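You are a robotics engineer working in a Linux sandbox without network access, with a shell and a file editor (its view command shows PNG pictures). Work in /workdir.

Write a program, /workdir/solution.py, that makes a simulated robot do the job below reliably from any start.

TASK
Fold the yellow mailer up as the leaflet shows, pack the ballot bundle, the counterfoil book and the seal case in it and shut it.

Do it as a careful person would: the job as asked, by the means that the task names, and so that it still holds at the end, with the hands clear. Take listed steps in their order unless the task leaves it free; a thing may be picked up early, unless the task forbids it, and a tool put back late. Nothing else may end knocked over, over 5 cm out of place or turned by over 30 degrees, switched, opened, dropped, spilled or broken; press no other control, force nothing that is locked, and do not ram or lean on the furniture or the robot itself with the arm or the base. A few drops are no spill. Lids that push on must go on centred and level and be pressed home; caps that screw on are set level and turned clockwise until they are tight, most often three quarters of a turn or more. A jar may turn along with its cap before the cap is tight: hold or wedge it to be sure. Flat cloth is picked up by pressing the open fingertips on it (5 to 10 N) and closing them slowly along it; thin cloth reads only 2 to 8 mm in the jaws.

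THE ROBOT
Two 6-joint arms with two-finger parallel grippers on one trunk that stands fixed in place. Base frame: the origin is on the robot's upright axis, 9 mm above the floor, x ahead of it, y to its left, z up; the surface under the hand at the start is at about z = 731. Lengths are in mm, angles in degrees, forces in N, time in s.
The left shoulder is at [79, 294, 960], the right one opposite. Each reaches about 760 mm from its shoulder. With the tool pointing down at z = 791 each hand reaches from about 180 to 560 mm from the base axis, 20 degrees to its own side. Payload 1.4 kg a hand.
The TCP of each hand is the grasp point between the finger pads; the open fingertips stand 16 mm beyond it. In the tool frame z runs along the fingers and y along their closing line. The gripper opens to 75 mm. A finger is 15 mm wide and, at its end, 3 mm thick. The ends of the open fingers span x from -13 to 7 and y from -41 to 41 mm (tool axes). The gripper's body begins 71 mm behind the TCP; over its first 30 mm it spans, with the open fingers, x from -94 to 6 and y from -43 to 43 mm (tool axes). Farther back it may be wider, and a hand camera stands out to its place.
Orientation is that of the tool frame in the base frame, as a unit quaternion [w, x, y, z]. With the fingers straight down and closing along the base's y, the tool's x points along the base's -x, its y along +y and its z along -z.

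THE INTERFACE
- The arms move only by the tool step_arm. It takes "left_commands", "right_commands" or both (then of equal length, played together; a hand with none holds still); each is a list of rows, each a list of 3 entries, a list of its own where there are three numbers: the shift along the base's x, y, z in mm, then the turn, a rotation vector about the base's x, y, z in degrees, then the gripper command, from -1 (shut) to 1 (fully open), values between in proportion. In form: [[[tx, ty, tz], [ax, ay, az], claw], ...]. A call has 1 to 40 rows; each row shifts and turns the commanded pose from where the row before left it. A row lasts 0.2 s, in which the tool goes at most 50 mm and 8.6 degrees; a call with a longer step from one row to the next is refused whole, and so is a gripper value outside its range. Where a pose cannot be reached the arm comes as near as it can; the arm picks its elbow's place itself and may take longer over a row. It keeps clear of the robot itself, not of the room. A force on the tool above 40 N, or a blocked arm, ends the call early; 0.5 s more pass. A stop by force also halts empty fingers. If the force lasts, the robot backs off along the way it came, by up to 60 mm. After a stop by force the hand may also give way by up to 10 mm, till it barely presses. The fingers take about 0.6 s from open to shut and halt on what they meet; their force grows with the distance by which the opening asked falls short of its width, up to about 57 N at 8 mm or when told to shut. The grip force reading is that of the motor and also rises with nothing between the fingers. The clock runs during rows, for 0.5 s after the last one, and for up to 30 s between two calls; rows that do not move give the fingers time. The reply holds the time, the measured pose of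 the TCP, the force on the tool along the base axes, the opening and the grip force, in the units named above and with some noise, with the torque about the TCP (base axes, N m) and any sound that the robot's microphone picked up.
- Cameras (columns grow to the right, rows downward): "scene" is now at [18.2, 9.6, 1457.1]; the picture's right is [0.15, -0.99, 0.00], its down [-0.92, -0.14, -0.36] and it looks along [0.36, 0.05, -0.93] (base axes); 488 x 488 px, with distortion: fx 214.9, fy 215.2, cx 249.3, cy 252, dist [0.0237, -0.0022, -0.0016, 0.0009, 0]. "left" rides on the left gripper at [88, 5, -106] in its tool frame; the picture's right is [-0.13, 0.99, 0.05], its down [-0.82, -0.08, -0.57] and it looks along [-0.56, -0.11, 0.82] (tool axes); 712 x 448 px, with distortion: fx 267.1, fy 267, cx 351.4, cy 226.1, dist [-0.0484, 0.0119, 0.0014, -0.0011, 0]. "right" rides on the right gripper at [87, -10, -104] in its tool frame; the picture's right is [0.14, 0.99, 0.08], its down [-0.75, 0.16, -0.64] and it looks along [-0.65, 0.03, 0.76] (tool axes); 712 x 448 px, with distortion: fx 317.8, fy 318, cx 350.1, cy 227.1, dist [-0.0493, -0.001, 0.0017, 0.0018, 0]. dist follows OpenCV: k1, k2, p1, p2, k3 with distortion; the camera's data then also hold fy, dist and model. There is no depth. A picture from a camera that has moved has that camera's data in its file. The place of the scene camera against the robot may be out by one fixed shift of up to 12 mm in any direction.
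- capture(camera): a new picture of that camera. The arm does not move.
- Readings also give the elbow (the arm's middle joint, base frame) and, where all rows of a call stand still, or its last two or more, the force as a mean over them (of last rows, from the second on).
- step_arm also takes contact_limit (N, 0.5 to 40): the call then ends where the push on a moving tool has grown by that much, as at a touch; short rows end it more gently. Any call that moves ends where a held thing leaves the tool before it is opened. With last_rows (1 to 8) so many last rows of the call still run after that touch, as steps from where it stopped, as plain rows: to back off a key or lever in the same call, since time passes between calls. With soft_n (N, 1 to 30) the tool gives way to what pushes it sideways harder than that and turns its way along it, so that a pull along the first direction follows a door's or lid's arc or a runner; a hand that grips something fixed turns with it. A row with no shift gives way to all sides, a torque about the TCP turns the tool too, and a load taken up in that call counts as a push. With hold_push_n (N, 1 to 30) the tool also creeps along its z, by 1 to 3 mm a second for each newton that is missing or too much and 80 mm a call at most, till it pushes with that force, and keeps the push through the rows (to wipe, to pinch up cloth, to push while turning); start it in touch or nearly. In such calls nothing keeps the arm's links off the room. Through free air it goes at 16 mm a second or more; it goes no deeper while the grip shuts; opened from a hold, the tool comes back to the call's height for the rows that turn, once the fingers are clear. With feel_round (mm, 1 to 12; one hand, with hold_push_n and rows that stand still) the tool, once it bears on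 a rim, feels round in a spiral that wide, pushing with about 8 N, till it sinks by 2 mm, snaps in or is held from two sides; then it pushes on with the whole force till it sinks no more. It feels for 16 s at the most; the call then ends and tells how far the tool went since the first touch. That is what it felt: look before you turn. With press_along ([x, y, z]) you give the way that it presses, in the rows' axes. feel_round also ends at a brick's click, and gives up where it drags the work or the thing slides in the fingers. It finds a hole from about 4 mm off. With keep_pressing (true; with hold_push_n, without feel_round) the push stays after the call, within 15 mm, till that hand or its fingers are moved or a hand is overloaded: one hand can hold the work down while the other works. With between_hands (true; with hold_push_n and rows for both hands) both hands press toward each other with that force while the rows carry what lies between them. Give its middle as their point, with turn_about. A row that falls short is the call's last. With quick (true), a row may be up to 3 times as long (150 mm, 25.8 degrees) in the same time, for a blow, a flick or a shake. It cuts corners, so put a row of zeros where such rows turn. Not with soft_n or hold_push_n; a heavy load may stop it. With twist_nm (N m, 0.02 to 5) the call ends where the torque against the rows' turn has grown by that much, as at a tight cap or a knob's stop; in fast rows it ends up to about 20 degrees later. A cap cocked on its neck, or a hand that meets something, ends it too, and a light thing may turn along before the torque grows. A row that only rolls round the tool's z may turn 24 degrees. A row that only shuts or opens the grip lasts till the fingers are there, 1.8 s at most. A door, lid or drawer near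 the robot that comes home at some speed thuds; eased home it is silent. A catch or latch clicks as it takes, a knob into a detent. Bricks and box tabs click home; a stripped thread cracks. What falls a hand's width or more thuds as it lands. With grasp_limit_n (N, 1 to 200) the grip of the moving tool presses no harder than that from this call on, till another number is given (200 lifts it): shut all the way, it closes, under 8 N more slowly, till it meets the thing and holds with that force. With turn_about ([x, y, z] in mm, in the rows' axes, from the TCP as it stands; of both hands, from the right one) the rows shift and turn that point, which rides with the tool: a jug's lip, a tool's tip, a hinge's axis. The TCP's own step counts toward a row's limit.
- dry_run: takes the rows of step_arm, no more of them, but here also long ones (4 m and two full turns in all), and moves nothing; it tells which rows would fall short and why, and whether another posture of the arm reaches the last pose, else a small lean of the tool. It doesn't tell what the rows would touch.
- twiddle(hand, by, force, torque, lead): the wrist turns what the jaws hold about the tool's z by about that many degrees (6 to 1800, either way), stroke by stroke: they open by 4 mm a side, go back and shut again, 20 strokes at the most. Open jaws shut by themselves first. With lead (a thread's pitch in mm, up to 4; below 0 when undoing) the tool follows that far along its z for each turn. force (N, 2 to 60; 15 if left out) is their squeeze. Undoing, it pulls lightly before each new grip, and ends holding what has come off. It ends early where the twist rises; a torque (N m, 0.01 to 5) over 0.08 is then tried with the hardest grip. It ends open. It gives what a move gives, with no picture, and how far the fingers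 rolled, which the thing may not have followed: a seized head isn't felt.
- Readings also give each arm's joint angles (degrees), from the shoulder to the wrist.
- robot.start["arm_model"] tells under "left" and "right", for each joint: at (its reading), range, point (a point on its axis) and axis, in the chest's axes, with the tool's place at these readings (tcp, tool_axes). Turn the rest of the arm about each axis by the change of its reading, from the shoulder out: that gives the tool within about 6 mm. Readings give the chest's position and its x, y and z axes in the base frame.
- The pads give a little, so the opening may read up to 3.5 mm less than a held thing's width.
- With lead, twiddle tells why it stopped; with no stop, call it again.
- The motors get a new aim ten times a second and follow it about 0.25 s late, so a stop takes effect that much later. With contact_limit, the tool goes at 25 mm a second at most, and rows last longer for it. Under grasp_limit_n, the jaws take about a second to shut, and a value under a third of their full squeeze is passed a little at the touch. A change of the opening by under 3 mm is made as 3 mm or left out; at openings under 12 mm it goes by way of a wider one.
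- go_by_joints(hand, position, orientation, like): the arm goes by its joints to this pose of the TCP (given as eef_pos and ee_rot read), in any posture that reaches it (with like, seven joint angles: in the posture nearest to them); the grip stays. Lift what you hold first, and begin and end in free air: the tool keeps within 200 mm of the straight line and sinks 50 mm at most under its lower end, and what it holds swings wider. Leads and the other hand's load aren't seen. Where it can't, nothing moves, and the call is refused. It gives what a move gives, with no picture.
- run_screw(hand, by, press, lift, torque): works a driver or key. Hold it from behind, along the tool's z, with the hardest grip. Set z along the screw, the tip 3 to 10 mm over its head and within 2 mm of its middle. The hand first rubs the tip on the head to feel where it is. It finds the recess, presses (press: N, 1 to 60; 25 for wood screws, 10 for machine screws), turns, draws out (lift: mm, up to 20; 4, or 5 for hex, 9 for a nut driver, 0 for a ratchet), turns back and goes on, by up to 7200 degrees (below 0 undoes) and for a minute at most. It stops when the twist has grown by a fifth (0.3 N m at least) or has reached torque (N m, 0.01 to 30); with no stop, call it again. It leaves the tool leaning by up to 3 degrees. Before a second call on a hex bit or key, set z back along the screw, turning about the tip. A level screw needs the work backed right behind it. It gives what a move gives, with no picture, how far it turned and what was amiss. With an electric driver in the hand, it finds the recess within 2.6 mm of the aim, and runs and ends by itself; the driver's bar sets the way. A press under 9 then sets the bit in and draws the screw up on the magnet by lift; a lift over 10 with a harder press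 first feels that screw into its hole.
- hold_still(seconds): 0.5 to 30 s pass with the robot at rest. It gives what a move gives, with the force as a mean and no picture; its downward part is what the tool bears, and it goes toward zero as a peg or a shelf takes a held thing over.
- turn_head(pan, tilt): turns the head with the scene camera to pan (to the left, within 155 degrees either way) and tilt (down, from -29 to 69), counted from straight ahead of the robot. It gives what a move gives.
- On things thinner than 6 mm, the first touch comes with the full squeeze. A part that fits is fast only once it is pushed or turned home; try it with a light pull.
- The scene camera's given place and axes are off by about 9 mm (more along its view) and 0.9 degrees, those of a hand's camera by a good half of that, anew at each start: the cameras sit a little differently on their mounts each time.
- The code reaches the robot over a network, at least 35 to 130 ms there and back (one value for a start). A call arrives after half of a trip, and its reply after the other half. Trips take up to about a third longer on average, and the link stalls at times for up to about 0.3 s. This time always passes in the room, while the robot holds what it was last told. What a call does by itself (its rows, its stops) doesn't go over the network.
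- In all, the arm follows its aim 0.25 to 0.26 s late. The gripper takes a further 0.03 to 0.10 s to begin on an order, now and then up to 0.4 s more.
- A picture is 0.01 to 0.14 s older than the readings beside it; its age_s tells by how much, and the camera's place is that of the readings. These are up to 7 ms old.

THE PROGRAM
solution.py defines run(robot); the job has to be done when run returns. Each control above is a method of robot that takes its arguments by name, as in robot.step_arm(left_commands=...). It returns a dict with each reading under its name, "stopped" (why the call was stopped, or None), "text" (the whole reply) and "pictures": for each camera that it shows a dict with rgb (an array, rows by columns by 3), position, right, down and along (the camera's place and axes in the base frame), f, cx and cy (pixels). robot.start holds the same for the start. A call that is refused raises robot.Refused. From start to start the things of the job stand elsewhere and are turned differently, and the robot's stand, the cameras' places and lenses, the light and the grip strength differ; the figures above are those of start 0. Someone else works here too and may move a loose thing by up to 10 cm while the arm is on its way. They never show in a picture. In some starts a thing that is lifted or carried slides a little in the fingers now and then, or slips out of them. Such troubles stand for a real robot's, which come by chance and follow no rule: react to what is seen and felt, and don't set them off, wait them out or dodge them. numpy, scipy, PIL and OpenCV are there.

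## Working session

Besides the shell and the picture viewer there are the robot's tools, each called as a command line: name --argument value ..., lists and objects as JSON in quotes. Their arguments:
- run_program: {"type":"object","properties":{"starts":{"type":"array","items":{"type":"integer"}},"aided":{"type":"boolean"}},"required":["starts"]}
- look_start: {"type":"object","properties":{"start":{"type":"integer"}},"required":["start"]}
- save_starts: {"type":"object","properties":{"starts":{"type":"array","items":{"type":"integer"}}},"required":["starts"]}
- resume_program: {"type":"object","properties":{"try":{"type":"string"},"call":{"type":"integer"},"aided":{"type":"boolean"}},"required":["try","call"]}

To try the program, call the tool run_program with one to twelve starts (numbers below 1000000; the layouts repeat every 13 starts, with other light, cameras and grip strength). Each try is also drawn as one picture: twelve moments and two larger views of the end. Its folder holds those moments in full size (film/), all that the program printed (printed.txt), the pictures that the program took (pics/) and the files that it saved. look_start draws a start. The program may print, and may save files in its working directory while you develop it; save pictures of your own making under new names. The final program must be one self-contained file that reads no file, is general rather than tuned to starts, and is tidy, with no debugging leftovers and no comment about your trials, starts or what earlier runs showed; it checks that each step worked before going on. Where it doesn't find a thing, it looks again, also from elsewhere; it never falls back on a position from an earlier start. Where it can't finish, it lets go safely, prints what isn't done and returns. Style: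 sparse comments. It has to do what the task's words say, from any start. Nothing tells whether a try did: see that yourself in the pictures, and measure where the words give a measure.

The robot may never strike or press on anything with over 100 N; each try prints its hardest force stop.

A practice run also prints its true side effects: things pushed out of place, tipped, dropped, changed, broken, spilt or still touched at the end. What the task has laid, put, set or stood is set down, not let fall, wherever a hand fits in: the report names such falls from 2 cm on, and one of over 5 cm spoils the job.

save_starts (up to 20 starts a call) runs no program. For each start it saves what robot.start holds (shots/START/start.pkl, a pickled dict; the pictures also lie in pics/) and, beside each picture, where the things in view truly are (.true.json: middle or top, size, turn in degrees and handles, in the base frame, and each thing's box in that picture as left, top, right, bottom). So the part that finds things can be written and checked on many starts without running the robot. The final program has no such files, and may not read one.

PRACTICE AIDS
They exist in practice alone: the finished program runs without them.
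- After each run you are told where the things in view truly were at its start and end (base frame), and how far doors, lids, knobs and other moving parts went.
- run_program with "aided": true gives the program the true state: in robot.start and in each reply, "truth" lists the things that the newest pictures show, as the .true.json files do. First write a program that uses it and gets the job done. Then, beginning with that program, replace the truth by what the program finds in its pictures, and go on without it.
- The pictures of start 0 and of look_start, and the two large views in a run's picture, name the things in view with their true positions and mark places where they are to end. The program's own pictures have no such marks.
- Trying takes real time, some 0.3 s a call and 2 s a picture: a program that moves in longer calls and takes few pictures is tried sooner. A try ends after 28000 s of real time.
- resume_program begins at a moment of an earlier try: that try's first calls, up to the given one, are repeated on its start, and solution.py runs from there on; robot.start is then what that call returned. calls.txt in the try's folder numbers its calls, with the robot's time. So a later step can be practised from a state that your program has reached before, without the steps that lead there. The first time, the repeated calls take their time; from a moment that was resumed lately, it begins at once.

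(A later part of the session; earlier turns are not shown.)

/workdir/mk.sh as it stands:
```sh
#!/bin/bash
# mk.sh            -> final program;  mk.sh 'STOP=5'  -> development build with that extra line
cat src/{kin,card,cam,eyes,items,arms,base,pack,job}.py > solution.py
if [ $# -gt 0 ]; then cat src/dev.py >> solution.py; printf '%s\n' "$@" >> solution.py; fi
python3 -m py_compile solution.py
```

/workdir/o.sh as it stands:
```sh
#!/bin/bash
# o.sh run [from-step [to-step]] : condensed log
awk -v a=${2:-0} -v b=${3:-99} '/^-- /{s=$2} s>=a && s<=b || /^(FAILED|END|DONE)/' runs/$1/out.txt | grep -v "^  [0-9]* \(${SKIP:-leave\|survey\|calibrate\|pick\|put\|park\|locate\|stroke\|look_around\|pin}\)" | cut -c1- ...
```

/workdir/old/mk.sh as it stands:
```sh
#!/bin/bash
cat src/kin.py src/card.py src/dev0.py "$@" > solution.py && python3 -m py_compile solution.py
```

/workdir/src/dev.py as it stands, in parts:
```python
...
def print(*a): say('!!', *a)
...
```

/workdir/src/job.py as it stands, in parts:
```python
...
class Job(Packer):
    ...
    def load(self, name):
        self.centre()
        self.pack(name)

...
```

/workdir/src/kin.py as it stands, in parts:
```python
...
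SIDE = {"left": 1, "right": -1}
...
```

```bash
cd /workdir && for s in 500 501 502 503 505 506 507 508 509 510 511; do echo "#### $s"; ./o.sh 116_start$s 6 6 | grep -v see | cut -c1-170 | head -14; done; ls runs/116_start504; ls runs/116_start504/film
```

```text
#### 500
-- 6 raise the front wall
  135 raise_front l[-133 31 27]e[-1 2 -2]F[0 1 1]g36 box[-1 -1 0] 
  136 raise_front l[-118 32 18]e[-1 2 -3]F[1 2 1]g36 r[21 51 1]e[-2 4 -4]F[-1 0 15]g0 box[-1 -1 0] 
  137 raise_front l[-15 33 56]e[1 3 -4]F[-4 1 4]g36 r[21 51 1]e[-3 1 -4]F[1 1 15]g0 box[1 0 -1] f=133
  141 raise_front l[-2 31 31]e[-3 2 -4]F[-4 0 13]g23 r[21 51 1]e[-2 1 -4]F[2 1 18]g0 box[1 0 -1] f=160 lfe=-73 rfe=-73
  142 raise_front l[-82 33 61]e[2 0 3]F[1 0 1]g36 r[21 51 1]e[-1 2 -4]F[0 -1 17]g0 box[1 0 -1] f=86 lfe=-36 rfe=-36
== 6 call 149 t=249
DONE
END f=89 b=91 lid=91 tuck=88 lfe=90 lbe=90 lo=90 lt=90 li=90 lw=93 rfe=90 rbe=90 ro=90 rt=90 ri=89 rw=95 wall 1201
#### 501
-- 6 raise the front wall
  135 raise_front l[-132 31 27]e[-1 1 -3]F[-1 2 0]g37 box[-1 -1 0] 
  136 raise_front l[-118 32 18]e[-2 1 -5]F[0 0 1]g37 r[22 51 1]e[-1 5 -2]F[0 0 16]g0 box[-1 -1 0] 
  137 raise_front l[-15 33 56]e[1 0 -4]F[-3 1 5]g37 r[22 51 1]e[-2 3 -2]F[1 0 14]g0 box[1 1 -2] f=133
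  141 raise_front l[-2 31 31]e[-5 -2 -5]F[-5 1 17]g23 r[22 51 1]e[-1 3 -2]F[1 1 17]g0 box[2 1 -2] f=160 lfe=-75 rfe=-75
  142 raise_front l[-82 33 61]e[1 -1 1]F[1 -1 1]g36 r[22 51 1]e[0 3 -2]F[-1 2 18]g0 box[2 1 -2] f=82 lfe=-37 rfe=-37
== 6 call 149 t=242
DONE
END f=89 b=91 lid=91 tuck=89 lfe=90 lbe=90 lo=90 lt=90 li=89 lw=94 rfe=90 rbe=90 ro=90 rt=89 ri=90 rw=93 wall 1277
#### 502
-- 6 raise the front wall
  163 raise_front l[-132 31 28]e[-3 1 -3]F[-2 2 2]g37 box[-1 -1 0] 
  164 raise_front l[-118 32 19]e[-3 2 -3]F[1 0 2]g37 r[21 51 1]e[-3 4 -1]F[-1 1 17]g0 box[-1 -1 0] 
  165 raise_front l[-15 33 56]e[1 0 -2]F[-2 0 4]g37 r[21 51 1]e[-5 1 -1]F[1 0 15]g0 box[1 0 -1] f=132
  169 raise_front l[-2 31 31]e[-3 1 -3]F[-3 1 12]g24 r[21 51 1]e[-3 1 -1]F[1 2 18]g0 box[2 1 -1] f=160 lfe=-72 rfe=-72
  170 raise_front l[-82 33 61]e[0 -1 1]F[1 -1 0]g36 r[21 51 1]e[-2 2 -2]F[0 1 19]g0 box[2 1 -1] f=84 lfe=-35 rfe=-35
== 6 call 177 t=273
DONE
END f=89 b=91 lid=91 tuck=89 lfe=90 lbe=90 lo=90 lt=89 li=90 lw=93 rfe=90 rbe=90 ro=90 rt=90 ri=89 rw=92 wall 1294
#### 503
-- 6 raise the front wall
  220 raise_front l[-132 31 28]e[-2 1 -5]F[-1 2 1]g36 box[-1 -2 0] 
  221 raise_front l[-118 32 19]e[-3 2 -6]F[1 0 1]g36 r[21 51 1]e[0 4 -2]F[0 1 16]g0 box[-1 -2 0] 
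  222 raise_front l[-15 33 56]e[-1 1 -4]F[-3 1 4]g36 r[21 51 1]e[-2 2 -3]F[1 0 16]g0 box[1 -1 -2] f=131
  226 raise_front l[-2 31 31]e[-5 1 -5]F[-4 0 14]g23 r[21 51 1]e[0 2 -3]F[2 0 17]g0 box[1 0 -2] f=159 lfe=-71 rfe=-71
  227 raise_front l[-82 33 61]e[0 0 2]F[2 0 0]g36 r[21 51 1]e[0 3 -3]F[-1 1 16]g0 box[1 0 -2] f=84 lfe=-35 rfe=-35
== 6 call 234 t=364
DONE
END f=89 b=91 lid=91 tuck=89 lfe=90 lbe=90 lo=90 lt=89 li=90 lw=93 rfe=90 rbe=90 ro=90 rt=91 ri=88 rw=92 wall 1420
#### 505
-- 6 raise the front wall
  194 raise_front l[-132 31 28]e[-3 2 -2]F[-1 2 1]g36 box[-2 -1 0] 
  195 raise_front l[-118 32 19]e[-2 3 -3]F[1 0 1]g36 r[21 51 1]e[-4 4 -3]F[-2 0 17]g0 box[-2 -1 0] 
  196 raise_front l[-15 33 56]e[2 0 -2]F[-2 0 4]g36 r[21 51 1]e[-6 1 -3]F[2 0 15]g0 box[0 0 0] f=133
  200 raise_front l[-2 31 31]e[-2 2 -2]F[-3 0 15]g24 r[21 51 1]e[-5 2 -3]F[2 1 17]g0 box[0 0 -1] f=160 lfe=-74 rfe=-74
  201 raise_front l[-82 33 61]e[1 -1 2]F[1 -1 -1]g36 r[21 51 1]e[-4 2 -3]F[1 1 19]g0 box[0 0 -1] f=86 lfe=-36 rfe=-36
== 6 call 208 t=331
DONE
END f=89 b=91 lid=91 tuck=89 lfe=90 lbe=90 lo=90 lt=89 li=90 lw=93 rfe=90 rbe=90 ro=90 rt=90 ri=90 rw=93 wall 1337
#### 506
-- 6 raise the front wall
  186 raise_front l[-133 31 27]e[-2 0 -3]F[0 1 0]g36 box[-1 -2 0] 
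  187 raise_front l[-118 32 18]e[-2 4 -6]F[0 0 2]g36 r[22 51 1]e[-3 3 -2]F[-1 0 16]g0 box[-1 -2 0] 
  188 raise_front l[-15 33 56]e[1 1 -3]F[-2 1 5]g36 r[22 51 1]e[-4 0 -1]F[1 0 15]g0 box[2 -1 -2] f=132
  192 raise_front l[-2 31 31]e[-2 1 -4]F[-3 0 15]g23 r[22 51 1]e[-3 0 -1]F[1 1 17]g0 box[2 0 -2] f=160 lfe=-73 rfe=-73
  193 raise_front l[-82 33 61]e[2 -2 1]F[1 0 0]g36 r[22 51 1]e[-3 1 -1]F[-2 1 17]g0 box[2 0 -2] f=85 lfe=-36 rfe=-36
== 6 call 200 t=329
DONE
END f=89 b=91 lid=91 tuck=88 lfe=90 lbe=90 lo=90 lt=90 li=89 lw=93 rfe=90 rbe=90 ro=90 rt=90 ri=90 rw=95 wall 1329
#### 507
-- 6 raise the front wall
  110 raise_front l[-132 31 27]e[-2 -1 -3]F[-1 1 1]g36 box[-2 -1 0] 
  111 raise_front l[-118 32 18]e[-2 2 -4]F[0 1 0]g36 r[21 51 1]e[-4 5 -3]F[-1 1 16]g0 box[-2 -1 0] 
  112 raise_front l[-15 33 56]e[0 0 -2]F[-3 1 4]g36 r[21 51 1]e[-5 2 -3]F[2 1 15]g0 box[0 0 -1] f=132
  116 raise_front l[-2 31 31]e[-3 0 -3]F[-4 1 14]g23 r[21 51 1]e[-4 2 -3]F[1 1 17]g0 box[1 0 -2] f=160 lfe=-73 rfe=-73
  117 raise_front l[-82 33 61]e[2 -1 3]F[1 -2 -1]g36 r[21 51 1]e[-3 3 -3]F[0 0 17]g0 box[1 0 -2] f=84 lfe=-36 rfe=-36
== 6 call 124 t=206
DONE
END f=89 b=91 lid=91 tuck=89 lfe=90 lbe=90 lo=90 lt=90 li=89 lw=94 rfe=90 rbe=90 ro=90 rt=90 ri=90 rw=92 wall 1261
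#### 508
-- 6 raise the front wall
  135 raise_front l[-133 31 27]e[-1 1 -2]F[0 1 1]g37 box[-2 -2 0] 
  136 raise_front l[-118 32 18]e[-2 2 -3]F[1 -1 2]g37 r[21 52 1]e[0 6 -3]F[-1 1 16]g0 box[-2 -2 0] 
  137 raise_front l[-15 33 56]e[0 -1 -3]F[-3 0 3]g37 r[21 52 1]e[-2 4 -3]F[2 0 16]g0 box[-1 -1 -1] f=133
  141 raise_front l[-2 31 31]e[-5 -3 -4]F[-5 1 15]g23 r[21 52 1]e[-1 4 -3]F[2 0 17]g0 box[-1 -1 -1] f=160 lfe=-74 rfe=-74
  142 raise_front l[-82 33 61]e[1 0 0]F[1 -1 0]g36 r[21 52 1]e[-1 5 -3]F[0 1 17]g0 box[-1 -1 -1] f=85 lfe=-36 rfe=-36
== 6 call 149 t=245
DONE
END f=89 b=91 lid=91 tuck=89 lfe=90 lbe=90 lo=90 lt=90 li=90 lw=94 rfe=90 rbe=90 ro=90 rt=90 ri=89 rw=93 wall 1290
#### 509
-- 6 raise the front wall
  135 raise_front l[-133 31 26]e[0 -2 -1]F[0 1 0]g37 box[-2 -1 -1] 
  136 raise_front l[-118 32 17]e[-2 1 -4]F[1 0 2]g37 r[21 51 1]e[-3 4 -1]F[-1 0 15]g0 box[-2 -1 -1] 
  137 raise_front l[-15 33 56]e[0 0 -3]F[-2 1 4]g37 r[21 51 1]e[-4 2 -1]F[0 1 16]g0 box[-1 -2 -1] f=133
  141 raise_front l[-2 31 31]e[-5 -1 -4]F[-5 0 15]g25 r[21 51 1]e[-4 2 -1]F[0 2 19]g0 box[0 -1 -2] f=160 lfe=-74 rfe=-74
  142 raise_front l[-82 33 61]e[0 -1 1]F[1 -1 0]g37 r[21 51 1]e[-3 3 -1]F[-1 1 18]g0 box[0 -1 -2] f=85 lfe=-37 rfe=-37
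== 6 call 149 t=250
DONE
END f=89 b=91 lid=91 tuck=88 lfe=90 lbe=90 lo=90 lt=91 li=89 lw=96 rfe=90 rbe=90 ro=90 rt=89 ri=90 rw=93 wall 1206
#### 510
-- 6 raise the front wall
  139 raise_front l[-133 31 27]e[-1 1 -2]F[0 1 1]g37 box[-1 -1 0] 
  140 raise_front l[-118 32 18]e[-1 1 -4]F[1 0 1]g37 r[21 51 1]e[-2 5 -2]F[-2 0 18]g0 box[-1 -1 0] 
  141 raise_front l[-15 33 56]e[0 1 -3]F[-2 0 2]g37 r[21 51 1]e[-4 3 -2]F[0 0 16]g0 box[0 -1 0] f=134
  145 raise_front l[-2 31 31]e[-5 0 -3]F[-4 1 15]g23 r[21 51 1]e[-3 2 -2]F[0 2 19]g0 box[0 -1 -1] f=160 lfe=-74 rfe=-74
  146 raise_front l[-82 33 61]e[2 -1 1]F[2 -2 -2]g36 r[21 51 1]e[-3 3 -2]F[-2 2 16]g0 box[0 -1 -1] f=86 lfe=-36 rfe=-36
== 6 call 153 t=252
DONE
END f=89 b=91 lid=91 tuck=89 lfe=90 lbe=90 lo=90 lt=89 li=90 lw=94 rfe=90 rbe=90 ro=90 rt=90 ri=89 rw=92 wall 1230
#### 511
-- 6 raise the front wall
  126 raise_front l[-132 31 27]e[-1 1 -1]F[0 2 0]g37 box[-2 -1 1] 
  127 raise_front l[-118 32 18]e[-3 2 -3]F[0 -1 2]g37 r[21 51 1]e[-5 5 -2]F[-1 1 16]g0 box[-2 -1 1] 
  128 raise_front l[-15 33 56]e[1 -1 -2]F[-2 0 5]g37 r[21 51 1]e[-7 2 -2]F[0 1 12]g0 box[0 0 0] f=133
  132 raise_front l[-2 31 31]e[-4 -1 -3]F[-4 -1 15]g23 r[21 51 1]e[-6 2 -2]F[0 1 16]g0 box[0 0 -1] f=160 lfe=-74 rfe=-74
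  133 raise_front l[-82 33 61]e[1 -1 3]F[2 -2 -1]g36 r[21 51 1]e[-5 3 -2]F[-1 1 17]g0 box[0 0 -1] f=85 lfe=-37 rfe=-37
== 6 call 140 t=235
DONE
END f=89 b=91 lid=91 tuck=89 lfe=90 lbe=90 lo=90 lt=90 li=90 lw=93 rfe=90 rbe=90 ro=90 rt=91 ri=89 rw=93 wall 1292
calls.txt
film
film.png
log.pkl
marks.pkl
out.txt
pics
printed.txt
solution.py
00_0s.png
01_39s.png
02_70s.png
03_100s.png
04_130s.png
05_176s.png
06_240s.png
07_294s.png
08_371s.png
09_427s.png
10_470s.png
11_501s.png
```

View /workdir/runs/116_start504/film.png

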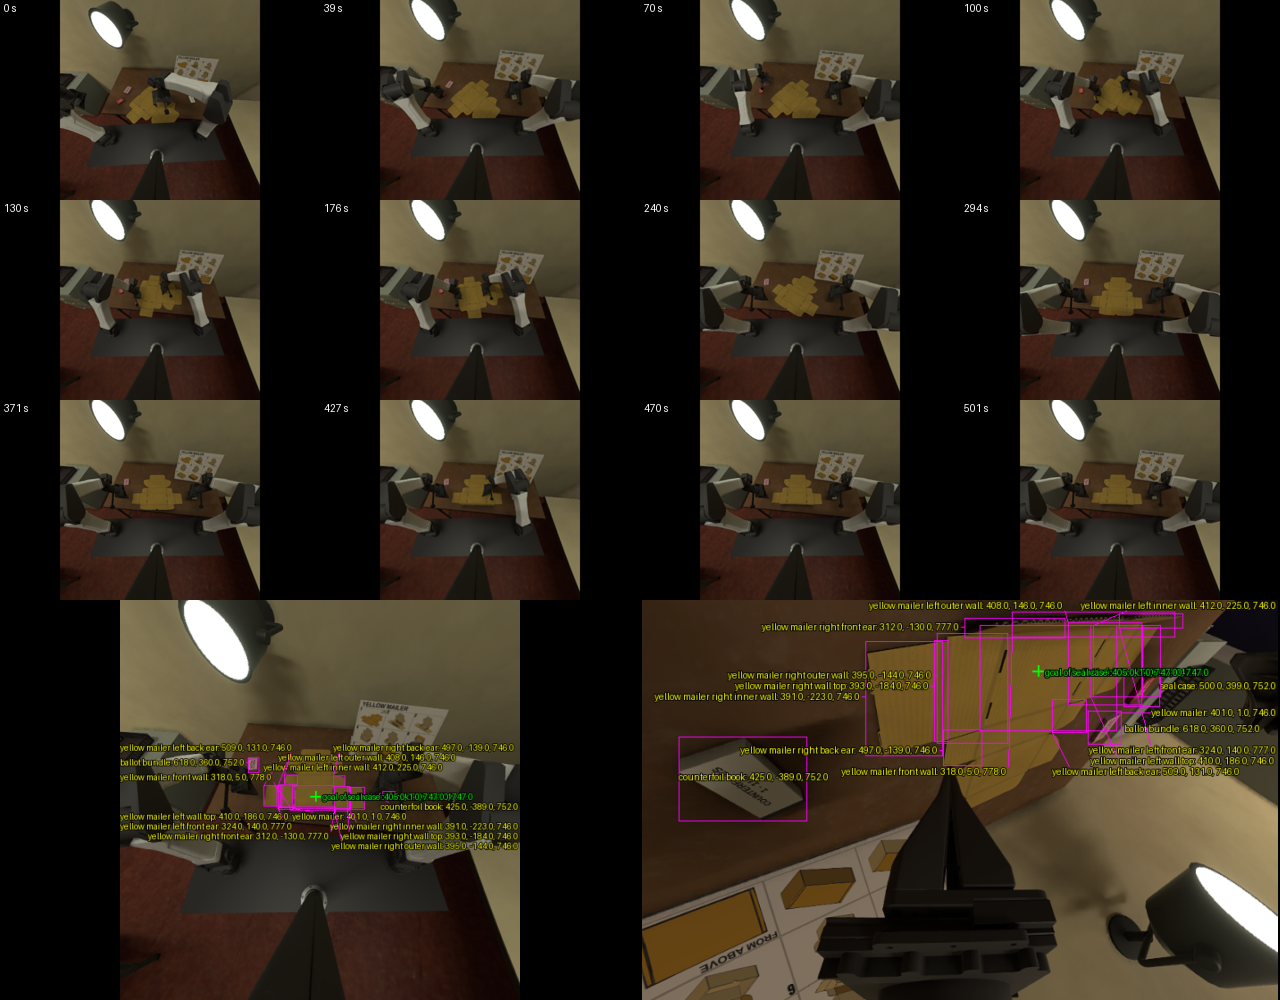

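```bash
cd /workdir && cat src/dev.py; sed -n 245,256p runs/116_start504/calls.txt | cut -c1-300; cat tmp/lo.py
```

```text
# ---- development only ----
import pickle, time, sys, glob, copy, traceback, inspect, hashlib
np.set_printoptions(precision=1, suppress=True, linewidth=200)
_out = []
def say(*a): _out.append(" ".join(f'{x:.1f}' if isinstance(x, float) else str(x) for x in a))
def print(*a): say('!!', *a)
def wrap(a): return (a + 180) % 360 - 180
def I(v): return '[' + ' '.join(str(int(round(x))) for x in v) + ']'
TN={'front':'front wall','back':'back wall','lid':'lid','tuck':'tuck flap'}
for _h in SIDE: TN.update({f'{_h} {a}':f'{_h} {b}' for a,b in(('front ear','front ear'),('back ear','back ear'),('outer','outer wall'),('top','wall top'),('inner','inner wall'),('wing','lid wing'))})
def short(n): return n if n in('lid','tuck') else ''.join(w[0] for w in n.split())
class Spy:
    def __init__(s, robot):
        s.robot, s.start, s.Refused = robot, robot.start, robot.Refused
        s.log = []; s.last = robot.start; s.truth = {}; s.base = 0; s.note('start', {}, robot.start); s.told = {}
    def note(s, name, kw, r):
        if 'left_eef_pos' in r: s.last = {k: v for k, v in r.items() if k not in ('pictures', 'truth')}
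        s.now = {t['name'].replace('yellow mailer ', ''): t for t in r.get('truth', [])}; s.truth.update(s.now)
        s.log.append(dict(call=name, kw=kw, reply=r, last=s.last, n=s.base + len(s.log)))
        extra = [l for l in r['text'].split('\n') if l and not l.startswith(('t:', 'left_', 'right_', 'chest', 'head pan', 'left joints allow', 'right joints allow', 'stops so', 'taken'))]
        if extra and name != 'start': say('  >>', s.n, extra)
    @property
    def n(s): return s.base + len(s.log) - 1
    def __getattr__(s, name):
        def f(**kw):
            r = getattr(s.robot, name)(**kw); s.note(name, kw, r); return r
        return f
    def save(s):
        pickle.dump(s.log, open('log.pkl', 'wb')); open('out.txt', 'w').write('\n'.join(_out) + '\n')
STOP = 99; ONCE = False; SPLIT = 0; PICS = ()
class Quit(Exception): pass
def state(job):
    d = {k: v for k, v in vars(job).items() if k not in ('robot', 'box', 'arms', 'scene') and not callable(v)}
    a = job.arms
    return copy.deepcopy(dict(job=d, box={k: v for k, v in vars(job.box).items() if not callable(v)}, scene=job.scene and vars(job.scene), trend=a.trend, sag=a.sag, command=a.command, aim={h: (x.T, x.grip, x.force) for h, x in a.aim.items()}))
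def restore(job, m):
    vars(job).update({k: v for k, v in m['job'].items() if k != 'packed' or v}); vars(job.box).update(m['box']); job.scene = View.__new__(View); vars(job.scene).update(m['scene'])
    a = job.arms; a.sag = m['sag']; a.trend, a.command, a.aim = m['trend'], m['command'], {h: Aim(*x) for h, x in m['aim'].items()}
def run(robot):
    spy = Spy(robot); job = Job(spy); job.gauge = np.eye(4); first = 0; marks = []; t0 = time.time()
    def true_frame():
        m = spy.truth.get('yellow mailer')
        return m and pose(m['centre'], rz(m['yaw'] + 90))
    def box():
        if 'yellow mailer' not in spy.now: return ''
        D = inv(job.box.frame) @ job.gauge @ true_frame(); t = spy.now['yellow mailer']['tilt']
        return f"box{I([*D[:2, 3], heading(D)])}" + (f't{t}' if t > 1 else '')
    def angles():
        o = []
        for k, n in TN.items():
            if n in spy.now and abs(spy.now[n]['now'] - spy.told.get(k, 0)) > 2.5: spy.told[k] = spy.now[n]['now']; o.append(f'{short(k)}={spy.told[k]:.0f}')
        return ' '.join(o)
    move0 = job.arms.move
    def move(paths, **kw):
        f = next(f for f in inspect.stack(0)[1:] if f.function not in ('go', 'braced', 'travel', 'step', 'move'))
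        n = len(next(iter(paths.values())))
        if f.function in (SPLIT or ()) and n > 1:
            for i in range(n):
                move({h: p[i:i + 1] for h, p in paths.items()}, **dict(kw, rest=kw.get('rest', 0) * (i == n - 1)))
                for c in PICS: spy.capture(camera=c)
            return
        try: move0(paths, **kw)
        finally:
            R = job.box.frame[:3, :3]
            spy.log[-1].update(aim={h: (a.T, a.grip, a.force) for h, a in job.arms.aim.items()}, at={h: job.arms.at(h) for h in SIDE}, B=job.box.frame, fn=f.function, hands=list(paths))
            say(' ', spy.n, f.function, *[f"{h[0]}{I(job.here(h).tip)}e{I(job.miss(h))}F{I(spy.last[h + '_ft_force'] @ R * [1, SIDE[h], 1])}g{job.arms.opening(h):.0f}" for h in paths], box(), angles())
    job.arms.move = move
    follow0 = job.box.follow
    def follow(views, creases=(), *a, **k):
        before = copy.deepcopy(dict(frame=job.box.frame, fold=job.box.fold, errors=job.box.errors, creases=creases, nv=len(views), fast=job.box.fast))
        q = follow0(views, creases, *a, **k); spy.log[-1].setdefault('follow', []).append(dict(before, truth=dict(spy.truth), gauge=job.gauge))
        now = {}
        for e in spy.log[-len(views):]: now.update({t['name'].replace('yellow mailer ', ''): t for t in e['reply'].get('truth', [])})
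        spy.now = now; F = job.box.frame
        say(' *', spy.n, f'see {q:.2f}', I([*F[:2, 3], heading(F)]), box(), *[f"{short(k)}={job.box.fold[k]:.0f}/{now.get(n, {}).get('now', np.nan):.0f}" for k, n in TN.items() if k in creases or n in now and abs(now[n]['now'] - job.box.fold[k]) > 4])
        return q
    job.box.follow = follow
    spot0 = job.spot
    sight0 = job.sighting; cl = []
    def sighting(view, *a):
        r = sight0(view, *a); cl.append((round(float(r[1]), 2), view.camera)); return r
    job.sighting = sighting
    def spot(views, name, *a, **k):
        cl.clear(); r = spot0(views, name, *a, **k); t = spy.truth.get(name); P = job.items.get(name)
        D = inv(job.gauge @ pose(t['centre'], rz(t['yaw']))) @ P if t and P is not None else np.eye(4)
        say(' *', spy.n, 'spot', max(cl)[1], name, r, P is not None and I([*P[:2, 3], heading(P)]), 'err', I([*D[:2, 3], wrap(2 * heading(D)) / 2]), cl)
        return r
    job.spot = spot
    if robot.start['t'] > 0:
        for f in sorted(glob.glob('/workdir/runs/*/marks.pkl'))[::-1]:
            hit = [m for m in pickle.load(open(f, 'rb')) if abs(m['t'] - robot.start['t']) < 1.5 and 'pos' in m and norm(vec(*m['pos']) - [*robot.start['left_eef_pos'], *robot.start['right_eef_pos']]) < 1.5]
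            if hit: break
        m = hit[0]; restore(job, m); first = m['next']; spy.base = m['call']; spy.truth = dict(m['truth'], **spy.truth)
    if ONCE:
        attempt0 = job.attempt
        def attempt(what, *a, **k):
            if what.startswith(('fold', 'latch', 'pack', 'shut')): k['tries'] = ONCE
            return attempt0(what, *a, **k)
        job.attempt = attempt
    try:
        for i, (what, step) in list(enumerate(job.steps()))[first:STOP]:
            say('--', i, what); step()
            if i in (0, 3) and true_frame() is not None: job.gauge = job.box.frame @ inv(true_frame()); say('gauge', I(job.box.frame[:3, 3] - true_frame()[:3, 3]), job.box.errors['left'], job.box.errors['right'])
            job.arms.reply = spy.hold_still(seconds=0.5)
            marks.append(dict(state(job), t=spy.last['t'], pos=[*spy.last['left_eef_pos'], *spy.last['right_eef_pos']], next=i + 1, call=spy.n, truth=dict(spy.truth)))
            say('==', i, 'call', spy.n, f"t={spy.last['t']:.0f}")
        say('DONE')
    except Trouble as e:
        say('FAILED', i, what, e)
    except Exception:
        say('FAILED', traceback.format_exc())
    finally:
        spy.told = {}; spy.now = spy.truth; say('END', angles(), 'wall', round(time.time() - t0))
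        if 'FAKE' not in globals(): spy.save(); pickle.dump(marks, open('marks.pkl', 'wb'))
245 374.4 s step_arm
246 375.8 s step_arm
247 376.8 s step_arm
248 378.0 s step_arm
249 378.0 s capture
250 382.5 s step_arm
251 383.6 s step_arm
252 388.5 s step_arm
253 391.1 s step_arm
254 395.8 s step_arm
255 401.2 s step_arm
256 402.1 s step_arm
import sys,pickle,copy
exec(open('solution.py').read())
np.set_printoptions(precision=2,suppress=True)
def jobat(run,step):
    M=[m for m in pickle.load(open(f'runs/{run}/marks.pkl','rb')) if m['next']==step][0]
    job=Job.__new__(Job);job.box=Tracker(740);vars(job).update(copy.deepcopy(M['job']));vars(job.box).update(M['box']);return job
def viewat(L,n,job):
    e=[e for e in L if e['n']==n][0];c=e['kw']['camera'];v=View(c,e['reply']['pictures'][c],e['last']);v.settle(job.box.errors);return v
```

```bash
cd /workdir && grep gauge runs/116_start*/out.txt | awk 'NR%2==0' | cut -c1-260; cat > tmp/a.py <<'E'
exec(open('tmp/lo.py').read())
for run,ns in (('116_start504',(251,252,253,266,267,268,283,284,288,303,304)),('116_start503',(221,222,226))):
    L=pickle.load(open(f'runs/{run}/log.pkl','rb'))
    for e in L:
        if e['n'] in ns:
            r=e['last'];print(run,e['n'],len(e['kw'].get('left_commands',[])))
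            for h in SIDE:
                print('   ',h,r[h+'_eef_pos'],r[h+'_joint angles'],r[h+'_ft_force'],r[h+'_ft_torque'],r[h+'_elbow'])
E
python tmp/a.py; grep -n "LIMITS" src/kin.py
```

```text
runs/116_start500/out.txt:gauge [-4 -3 0] [ 0.5 -0.1  0.4 -1.   1.6  2.4  2.4 -4.7 -3.5 -0.4  0.4  0.  -6.1 -1.3 -0.3] [ 0.6  0.1  0.5  1.2  2.7 -4.7  6.  -0.3 -1.4  0.1  0.5 -0.   2.9  1.9  0.5]
runs/116_start501/out.txt:gauge [-3 0 3] [-0.5 -0.   0.1  1.1 -1.9  4.3  1.7  1.1  6.7 -0.4 -0.  -0.3  2.6  5.3  1. ] [-0.2 -0.1 -0.   2.4 -0.4  1.2  1.9  3.2 -2.3 -0.1  0.1  0.1  4.8 -4.3 -0.7]
runs/116_start502/out.txt:gauge [0 2 1] [ 0.2 -0.1  0.1 -0.   1.7 -1.2  3.2 -2.8 -1.  -0.2 -0.4 -0.1 -1.6 -1.3 -0.5] [ 0.4 -0.1  0.2 -0.7  0.9 -0.  -3.1 -2.5  4.2  0.   0.   0.4 -0.2  0.8  0.5]
runs/116_start503/out.txt:gauge [-1 2 1] [ 0.7 -0.1  0.3  1.2  3.9  0.6  0.6 -1.7  2.1 -0.2 -0.3 -0.   2.9 -1.9 -0.5] [ 0.3 -0.1  0.2 -0.3  0.1 -1.6  8.4 -4.3 -5.2 -0.1  0.1 -0.  -0.8  1.2  0.8]
runs/116_start504/out.txt:gauge [11 1 0] [ 0.4 -0.3  0.4 -1.8  1.9 -3.5 10.5  3.7  2.9 -0.1 -0.1 -0.   4.3 -2.5 -0.2] [ 0.8  0.  -0.2 -3.2  2.2 -3.6  1.   0.4  3.6  0.1  0.2 -0.3 -2.3  3.5 -0.1]
runs/116_start505/out.txt:gauge [7 1 1] [ 0.2  0.1 -0.3 -3.4  0.6 -0.9 -7.2 -1.9  6.8 -0.6  0.2 -0.2 -8.6  1.1  1.1] [-0.2 -0.1  0.4  0.5 -0.6  0.9 -0.2  2.3  2.2 -0.3  0.2 -0.2 10.3 -1.1 -1.4]
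runs/116_start506/out.txt:gauge [2 -1 1] [ 0.  -0.3  0.4 -1.5  0.3  2.6  7.7  4.2 -7.9 -0.3  0.3  0.2 -3.4  1.5  0.4] [ 0.1 -0.4  0.3 -0.3  1.   2.3 -0.8 -0.6 -2.1 -0.2  0.1 -0.4 -0.6 -2.1  0.3]
runs/116_start507/out.txt:gauge [-6 0 1] [ 0.4 -0.   0.3 -0.3  1.4  0.1 -4.9 -0.8  7.9  0.1 -0.3 -0.  -4.6 -0.1  1.4] [ 0.1 -0.1  0.3  1.6  1.4  2.7 -3.8  6.6  5.5 -0.1  0.4 -0.3  1.8 -0.4 -0.6]
runs/116_start508/out.txt:gauge [-2 1 3] [ 0.1 -0.2  0.4  2.2  0.4  0.6  8.   6.2  0.2  0.4 -0.4  0.1  8.3  2.4 -0.3] [-0.2 -0.1 -0.1  1.2 -0.7  0.2  1.7 -0.8 -4.1 -0.3 -0.4 -0.5  3.7 -0.9  0.1]
runs/116_start509/out.txt:gauge [6 2 2] [-0.3 -0.1  0.   1.8  0.3  1.6 -2.4  0.5 -3.9  0.2 -0.3 -0.  10.5  1.4 -0.3] [ 0.2 -0.4  0.3 -3.1 -0.2 -2.4  0.1  3.4 -4.6  0.2  0.  -0.2 -4.7 -0.2  0.7]
runs/116_start510/out.txt:gauge [3 -4 1] [ 0.1 -0.1  0.1 -1.2 -1.5 -2.3 -2.8 -2.6 -1.9  0.3 -0.4  0.2  0.8  0.3  0.1] [-0.2 -0.1  0.  -1.2  1.6  0.7 -3.3  3.8  5.4  0.3  0.6 -0.1 -6.4 -1.1  0.3]
runs/116_start511/out.txt:gauge [1 0 0] [ 0.1  0.1  0.1 -1.1 -0.4 -1.   3.1  0.1 -3.9 -0.1  0.2  0.7 -2.5  2.3  0.1] [-0.2  0.   0.6  1.3 -0.1  0.4 -5.4  2.   3.9 -0.3  0.4  0.1  7.5 -2.7 -0.1]
116_start504 251 3
    left [270.7, 48.9, 767.0] [56.7, 19.5, 0.0, 149.2, -25.6, 96.6, -25.4] [0.1, 1.0, 1.2] [0.03, -0.01, -0.07] [119.8, 210.1, 1209.0]
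    right [418.6, -70.9, 762.6] [17.8, 51.1, 0.0, 91.6, 29.1, 56.2, 26.3] [-2.2, -1.3, 16.7] [0.06, -0.14, -0.02] [275.0, -231.0, 1126.0]
116_start504 252 19
    left [355.6, 53.7, 792.5] [45.2, 21.6, 0.0, 134.3, -12.0, 93.7, -35.0] [-8.6, 3.1, 8.9] [0.02, 0.36, -0.13] [143.0, 217.2, 1204.8]
    right [418.0, -68.8, 762.1] [17.8, 51.5, 0.0, 91.4, 28.9, 55.2, 26.3] [0.2, -1.6, 15.7] [0.09, -0.14, -0.03] [276.1, -230.9, 1124.1]
116_start504 253 10
    left [307.2, 47.0, 812.0] [53.3, 12.3, 0.0, 145.1, -18.4, 99.1, -28.6] [1.6, -1.8, -0.3] [0.05, 0.02, -0.03] [106.0, 239.0, 1218.0]
    right [419.3, -68.7, 762.4] [17.7, 51.4, 0.0, 91.5, 28.5, 55.1, 26.4] [-0.3, -1.0, 18.9] [0.05, -0.13, 0.0] [276.0, -231.1, 1124.8]
116_start504 266 3
    left [307.7, 51.7, 803.4] [51.9, 13.5, 0.0, 146.2, -20.2, 96.7, -30.4] [-0.7, 0.5, 0.3] [0.02, 0.03, -0.03] [110.0, 236.0, 1217.1]
    right [420.7, -69.3, 762.2] [17.9, 50.6, 0.0, 92.7, 27.2, 56.7, 28.5] [-2.3, -0.6, 17.2] [0.05, -0.13, -0.04] [272.9, -231.0, 1127.9]
116_start504 267 3
    left [334.3, 49.4, 819.0] [49.6, 13.5, 0.0, 143.5, -20.8, 98.1, -32.4] [-1.5, 0.5, -1.2] [0.01, 0.06, -0.02] [112.9, 238.0, 1216.9]
    right [418.3, -68.8, 762.3] [17.8, 50.8, 0.0, 92.7, 27.4, 55.9, 28.4] [1.5, -0.3, 14.4] [0.03, -0.15, -0.06] [274.0, -231.0, 1127.1]
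116_start504 268 10
    left [385.6, 60.3, 794.9] [41.9, 23.7, 0.0, 132.4, -14.9, 94.1, -38.3] [-1.5, 1.3, 1.1] [-0.04, 0.03, 0.05] [154.1, 215.9, 1201.9]
    right [418.5, -68.7, 762.1] [17.7, 50.9, 0.0, 92.7, 27.4, 55.6, 28.3] [0.5, -2.3, 16.5] [0.07, -0.24, -0.01] [274.0, -231.0, 1127.1]
116_start504 283 3
    left [332.3, 48.7, 822.3] [50.2, 12.6, 0.0, 144.2, -21.3, 98.7, -32.5] [-2.3, 0.7, -0.1] [0.07, 0.06, 0.0] [110.1, 240.1, 1217.9]
    right [418.0, -67.5, 762.4] [18.0, 50.7, 0.0, 92.7, 27.3, 55.9, 28.6] [3.3, -0.6, 14.6] [0.03, -0.12, -0.05] [272.9, -231.1, 1126.9]
116_start504 284 10
    left [394.4, 44.8, 816.4] [42.7, 21.6, 0.0, 132.8, -18.7, 94.0, -38.4] [-1.8, 0.7, 4.8] [-0.08, 0.04, 0.0] [145.8, 221.1, 1205.1]
    right [418.4, -67.5, 762.2] [17.9, 50.9, 0.0, 92.5, 27.5, 55.7, 28.5] [1.6, -0.4, 15.2] [0.06, -0.15, -0.01] [274.0, -231.1, 1126.1]
116_start504 288 10
    left [409.4, 43.4, 790.4] [42.5, 29.0, 0.0, 128.5, -19.7, 96.3, -40.7] [2.2, 0.3, 11.1] [0.03, 0.23, 0.01] [169.0, 199.8, 1191.0]
    right [419.3, -67.4, 762.0] [17.8, 50.9, 0.0, 92.6, 27.1, 55.6, 28.5] [0.5, -1.0, 18.2] [0.07, -0.19, -0.05] [274.0, -230.9, 1126.0]
116_start504 303 3
    left [342.4, 45.1, 824.7] [49.4, 13.8, 0.0, 142.6, -21.7, 98.7, -32.3] [-2.8, 0.6, -0.9] [0.02, 0.03, -0.06] [114.1, 236.9, 1215.8]
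    right [418.2, -67.5, 762.2] [17.9, 50.8, 0.0, 92.7, 27.2, 55.7, 28.5] [2.9, -1.2, 16.1] [0.04, -0.15, -0.04] [273.9, -231.0, 1127.1]
116_start504 304 10
    left [388.0, 59.6, 795.0] [42.1, 24.1, 0.0, 132.2, -15.6, 95.0, -37.7] [-2.3, 0.7, 0.7] [-0.01, 0.0, 0.01] [154.9, 214.0, 1200.8]
    right [418.6, -67.5, 762.2] [17.8, 51.0, 0.0, 92.5, 27.3, 55.4, 28.5] [0.8, -0.3, 16.6] [0.07, -0.18, -0.01] [273.9, -230.9, 1125.9]
116_start503 221 3
    left [277.0, 34.6, 763.3] [57.1, 22.7, 0.0, 148.8, -31.6, 95.9, -28.7] [0.7, 0.3, 0.9] [0.06, 0.05, -0.03] [126.1, 198.1, 1203.9]
    right [430.6, -65.4, 748.4] [18.7, 52.7, 0.0, 91.1, 24.3, 58.0, 24.0] [-0.2, -0.5, 16.5] [0.04, 0.0, 0.03] [278.2, -226.0, 1120.0]
116_start503 222 19
    left [383.1, 34.2, 802.5] [44.7, 23.9, 0.0, 134.0, -22.1, 93.7, -39.2] [-3.4, 0.7, 4.2] [-0.03, 0.07, 0.02] [150.1, 210.9, 1200.9]
    right [429.4, -63.2, 748.0] [18.7, 53.0, 0.0, 91.0, 24.1, 57.0, 24.2] [1.0, -0.1, 16.2] [0.09, -0.1, 0.02] [279.2, -225.9, 1119.1]
116_start503 226 10
    left [392.5, 31.5, 775.1] [44.9, 31.0, 0.0, 129.3, -21.3, 95.6, -40.6] [-3.5, 0.5, 13.8] [0.03, 0.12, 0.05] [170.0, 190.1, 1185.9]
    right [430.7, -63.2, 748.0] [18.6, 53.1, 0.0, 90.9, 24.0, 57.0, 24.2] [2.4, -0.5, 16.9] [0.06, -0.07, -0.03] [278.9, -225.9, 1119.0]
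14:LIMITS = np.array([[-148, 173], [-88, 118], [2, 175], [-88, 88], [2, 178], [-118, 118]], float)
147:    return q, min(np.min(q - LIMITS[:, 0]), np.min(LIMITS[:, 1] - q), 264 + fore - span)
```

```bash
cd /workdir && ./mk.sh 'STOP=7' 'ONCE=3' "SPLIT=('raise_front',)" "PICS=('left',)"
```

```text
(no output)
```

resume_program --try "116_start504" --call 234 --aided true

```text
start 504: the program ran to its end; ended at 417 s after 55 calls; force stops 0; side effects: none; picture: runs/117_start504/film.png
truly, at the start (base frame, mm): yellow mailer middle [423.0, 74.0, 746.0], turned 138.0 degrees; ballot bundle middle [580.0, 318.0, 752.0], turned 157.0 degrees; yellow mailer inside top [420.0, 71.0, 747.0], turned 138.0 degrees; counterfoil book middle [425.0, -389.0, 752.0], turned -175.0 degrees; seal case middle [436.0, 374.0, 752.0], turned 131.0 degrees; yellow mailer lid middle [285.0, -77.0, 746.0], turned to -0.0 degrees (shut 90.0, open 0.0); yellow mailer right lid wing middle [193.0, 6.0, 746.0], turned to 0.0 degrees (shut 90.0, open 0.0); yellow mailer back wall middle [353.0, -2.0, 746.0], turned to -0.0 degrees (shut 90.0, open 0.0); yellow mailer tuck flap middle [220.0, -150.0, 746.0], turned to -0.0 degrees (shut 90.0, open 0.0); yellow mailer right back ear middle [254.0, 90.0, 746.0], turned to 0.0 degrees (shut 90.0, open 0.0); yellow mailer left lid wing middle [377.0, -161.0, 746.0], turned to 0.0 degrees (shut 90.0, open 0.0); yellow mailer left back ear middle [455.0, -92.0, 746.0], turned to 0.0 degrees (shut 90.0, open 0.0); yellow mailer right outer wall middle [315.0, 172.0, 746.0], turned to -0.0 degrees (shut 90.0, open 0.0); yellow mailer right wall top middle [286.0, 198.0, 746.0], turned to 0.0 degrees (shut 90.0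, open 0.0); yellow mailer left outer wall middle [530.0, -23.0, 746.0], turned to -0.0 degrees (shut 90.0, open 0.0); yellow mailer right inner wall middle [256.0, 225.0, 746.0], turned to 0.0 degrees (shut 90.0, open 0.0)
truly, at the end (base frame, mm): yellow mailer middle [399.0, 1.0, 746.0], turned -93.0 degrees; ballot bundle middle [618.0, 360.0, 752.0], turned -173.0 degrees; yellow mailer inside top [403.0, 0.0, 747.0], turned -93.0 degrees; counterfoil book middle [425.0, -389.0, 752.0], turned -175.0 degrees; seal case middle [500.0, 399.0, 752.0], turned -167.0 degrees; yellow mailer right inner wall middle [388.0, -223.0, 746.0], turned to 0.1 degrees (shut 90.0, open 0.0); yellow mailer left front ear middle [319.0, 134.0, 779.0], turned to -35.4 degrees (shut 90.0, open 0.0); yellow mailer left inner wall middle [411.0, 224.0, 746.0], turned to 0.1 degrees (shut 90.0, open 0.0); yellow mailer right wall top middle [390.0, -184.0, 746.0], turned to -0.1 degrees (shut 90.0, open 0.0); yellow mailer right front ear middle [306.0, -124.0, 779.0], turned to -35.4 degrees (shut 90.0, open 0.0); yellow mailer left wall top middle [409.0, 185.0, 746.0], turned to -0.1 degrees (shut 90.0, open 0.0); yellow mailer left outer wall middle [407.0, 145.0, 746.0], turned to 0.0 degrees (shut 90.0, open 0.0); yellow mailer right outer wall middle [392.0, -144.0, 746.0], turned to 0.0 degrees (shut 90.0, open 0.0); yellow mailer right back ear middle [494.0, -139.0, 746.0], turned to 0.0 degrees (shut 90.0, open 0.0); yellow mailer left back ear middle [508.0, 130.0, 746.0], turned to 0.1 degrees (shut 90.0, open 0.0); yellow mailer front wall middle [329.0, 4.0, 782.0], turned to 84.6 degrees (shut 90.0, open 0.0)
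truly, parts that move: yellow mailer lid turns from 90 (shut) to 0 (open) degrees: -0 at the start, -0 to 2.7 on the way, 0 at the end; yellow mailer right lid wing turns from 90 (shut) to 0 (open) degrees: 0 at the start, 0 to 0.1 on the way, 0 at the end; yellow mailer back wall turns from 90 (shut) to 0 (open) degrees: -0 at the start, -0.8 to 7.2 on the way, 0 at the end; yellow mailer tuck flap turns from 90 (shut) to 0 (open) degrees: -0 at the start, -0 to -0 on the way, 0 at the end; yellow mailer right back ear turns from 90 (shut) to 0 (open) degrees: 0 at the start, 0 to 0.1 on the way, 0 at the end; yellow mailer left lid wing turns from 90 (shut) to 0 (open) degrees: 0 at the start, 0 to 26.5 on the way, 12.7 at the end; yellow mailer left back ear turns from 90 (shut) to 0 (open) degrees: 0 at the start, 0 to 0.1 on the way, 0.1 at the end; yellow mailer right outer wall turns from 90 (shut) to 0 (open) degrees: -0 at the start, -0 to 1.7 on the way, 0 at the end
```

```bash
cd /workdir && ./o.sh 117_start504 6 6 | head -50; ls runs/117_start504/pics | head -40
```

```text
-- 6 raise the front wall
 * 244 see 0.98 [408 0 -1] box[-1 0 0]
 * 249 see 0.98 [409 1 -1] box[-2 -1 0]
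  250 raise_front l[-133 81 87]e[-2 3 -4]F[0 0 2]g37 box[-2 -1 0] 
  252 raise_front l[-133 31 27]e[-1 2 -1]F[0 3 2]g37 box[-2 -1 0] 
  254 raise_front l[-118 32 18]e[-3 4 -3]F[-1 1 1]g37 r[21 51 1]e[-2 6 -2]F[-1 1 19]g0 box[-2 -1 0] 
  255 raise_front l[-110 33 36]e[10 -1 9]F[0 -1 -2]g37 r[21 51 1]e[-4 5 -2]F[0 0 17]g0 box[-2 -1 0] f=44
  257 raise_front l[-98 33 50]e[11 -1 11]F[-3 -1 -3]g37 r[21 51 1]e[-4 5 -2]F[2 2 17]g0 box[-2 -1 0] f=58
  259 raise_front l[-76 33 63]e[4 3 5]F[-2 0 -4]g37 r[21 51 1]e[-5 4 -2]F[2 0 13]g0 box[0 0 -1] f=70
  261 raise_front l[-49 33 68]e[4 3 2]F[-5 1 1]g37 r[21 51 1]e[-4 4 -2]F[1 1 16]g0 box[1 1 -2] f=95
  263 raise_front l[-28 33 64]e[-3 6 -7]F[-5 2 3]g37 r[21 51 1]e[-4 4 -2]F[1 1 15]g0 box[1 1 -2] f=112
  265 raise_front l[-15 33 56]e[-5 6 -8]F[-3 -1 4]g37 r[21 51 1]e[-3 4 -3]F[-1 1 17]g0 box[1 1 -2] f=130
  267 raise_front l[-12 31 46]e[-6 6 -5]F[-5 1 9]g26 r[21 51 1]e[-2 4 -3]F[0 0 17]g0 box[1 1 -2] f=139 lfe=-7 rfe=-7
  271 raise_front l[-6 31 38]e[-9 6 -3]F[-7 2 19]g25 r[21 51 1]e[-2 4 -3]F[-1 1 16]g0 box[1 1 -2] f=146 lfe=-25 rfe=-25
  273 raise_front l[-2 31 31]e[-9 6 -5]F[-5 1 15]g24 r[21 51 1]e[-2 4 -3]F[0 1 19]g0 box[1 1 -2] f=160 lfe=-72 rfe=-72
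  275 raise_front l[-16 31 50]e[-5 3 -1]F[0 0 1]g24 r[21 51 1]e[-2 4 -2]F[-1 1 17]g0 box[1 1 -2] f=133 lfe=-35 rfe=-35
  277 raise_front l[-33 33 66]e[-3 2 -2]F[1 -1 -1]g36 r[21 51 1]e[-2 4 -2]F[-1 1 18]g0 box[1 1 -2] f=107
  279 raise_front l[-59 33 67]e[0 1 2]F[2 -1 0]g36 r[21 51 1]e[-2 4 -2]F[-2 1 18]g0 box[1 1 -2] f=89
  281 raise_front l[-82 33 61]e[1 1 2]F[1 -1 -2]g36 r[21 51 1]e[-1 4 -2]F[0 1 18]g0 box[1 1 -2] f=85
 * 288 see 0.97 [411 2 -3] box[-1 0 -1] f=83/85 lfe=-34/-35 rfe=-34/-35
== 6 call 289 t=417
DONE
END f=85 lfe=-35 lw=13 rfe=-35 wall 90
275_left.json
275_left.png
281_left.json
281_left.png
282_right.json
282_right.png
283_scene.json
283_scene.png
288_left.json
288_left.png
290_left.json
290_left.png
292_left.json
292_left.png
295_left.json
295_left.png
297_left.json
297_left.png
299_left.json
299_left.png
301_left.json
301_left.png
304_left.json
304_left.png
306_left.json
306_left.png
308_left.json
308_left.png
312_left.json
312_left.png
314_left.json
314_left.png
316_left.json
316_left.png
318_left.json
318_left.png
320_left.json
320_left.png
322_left.json
322_left.png
```

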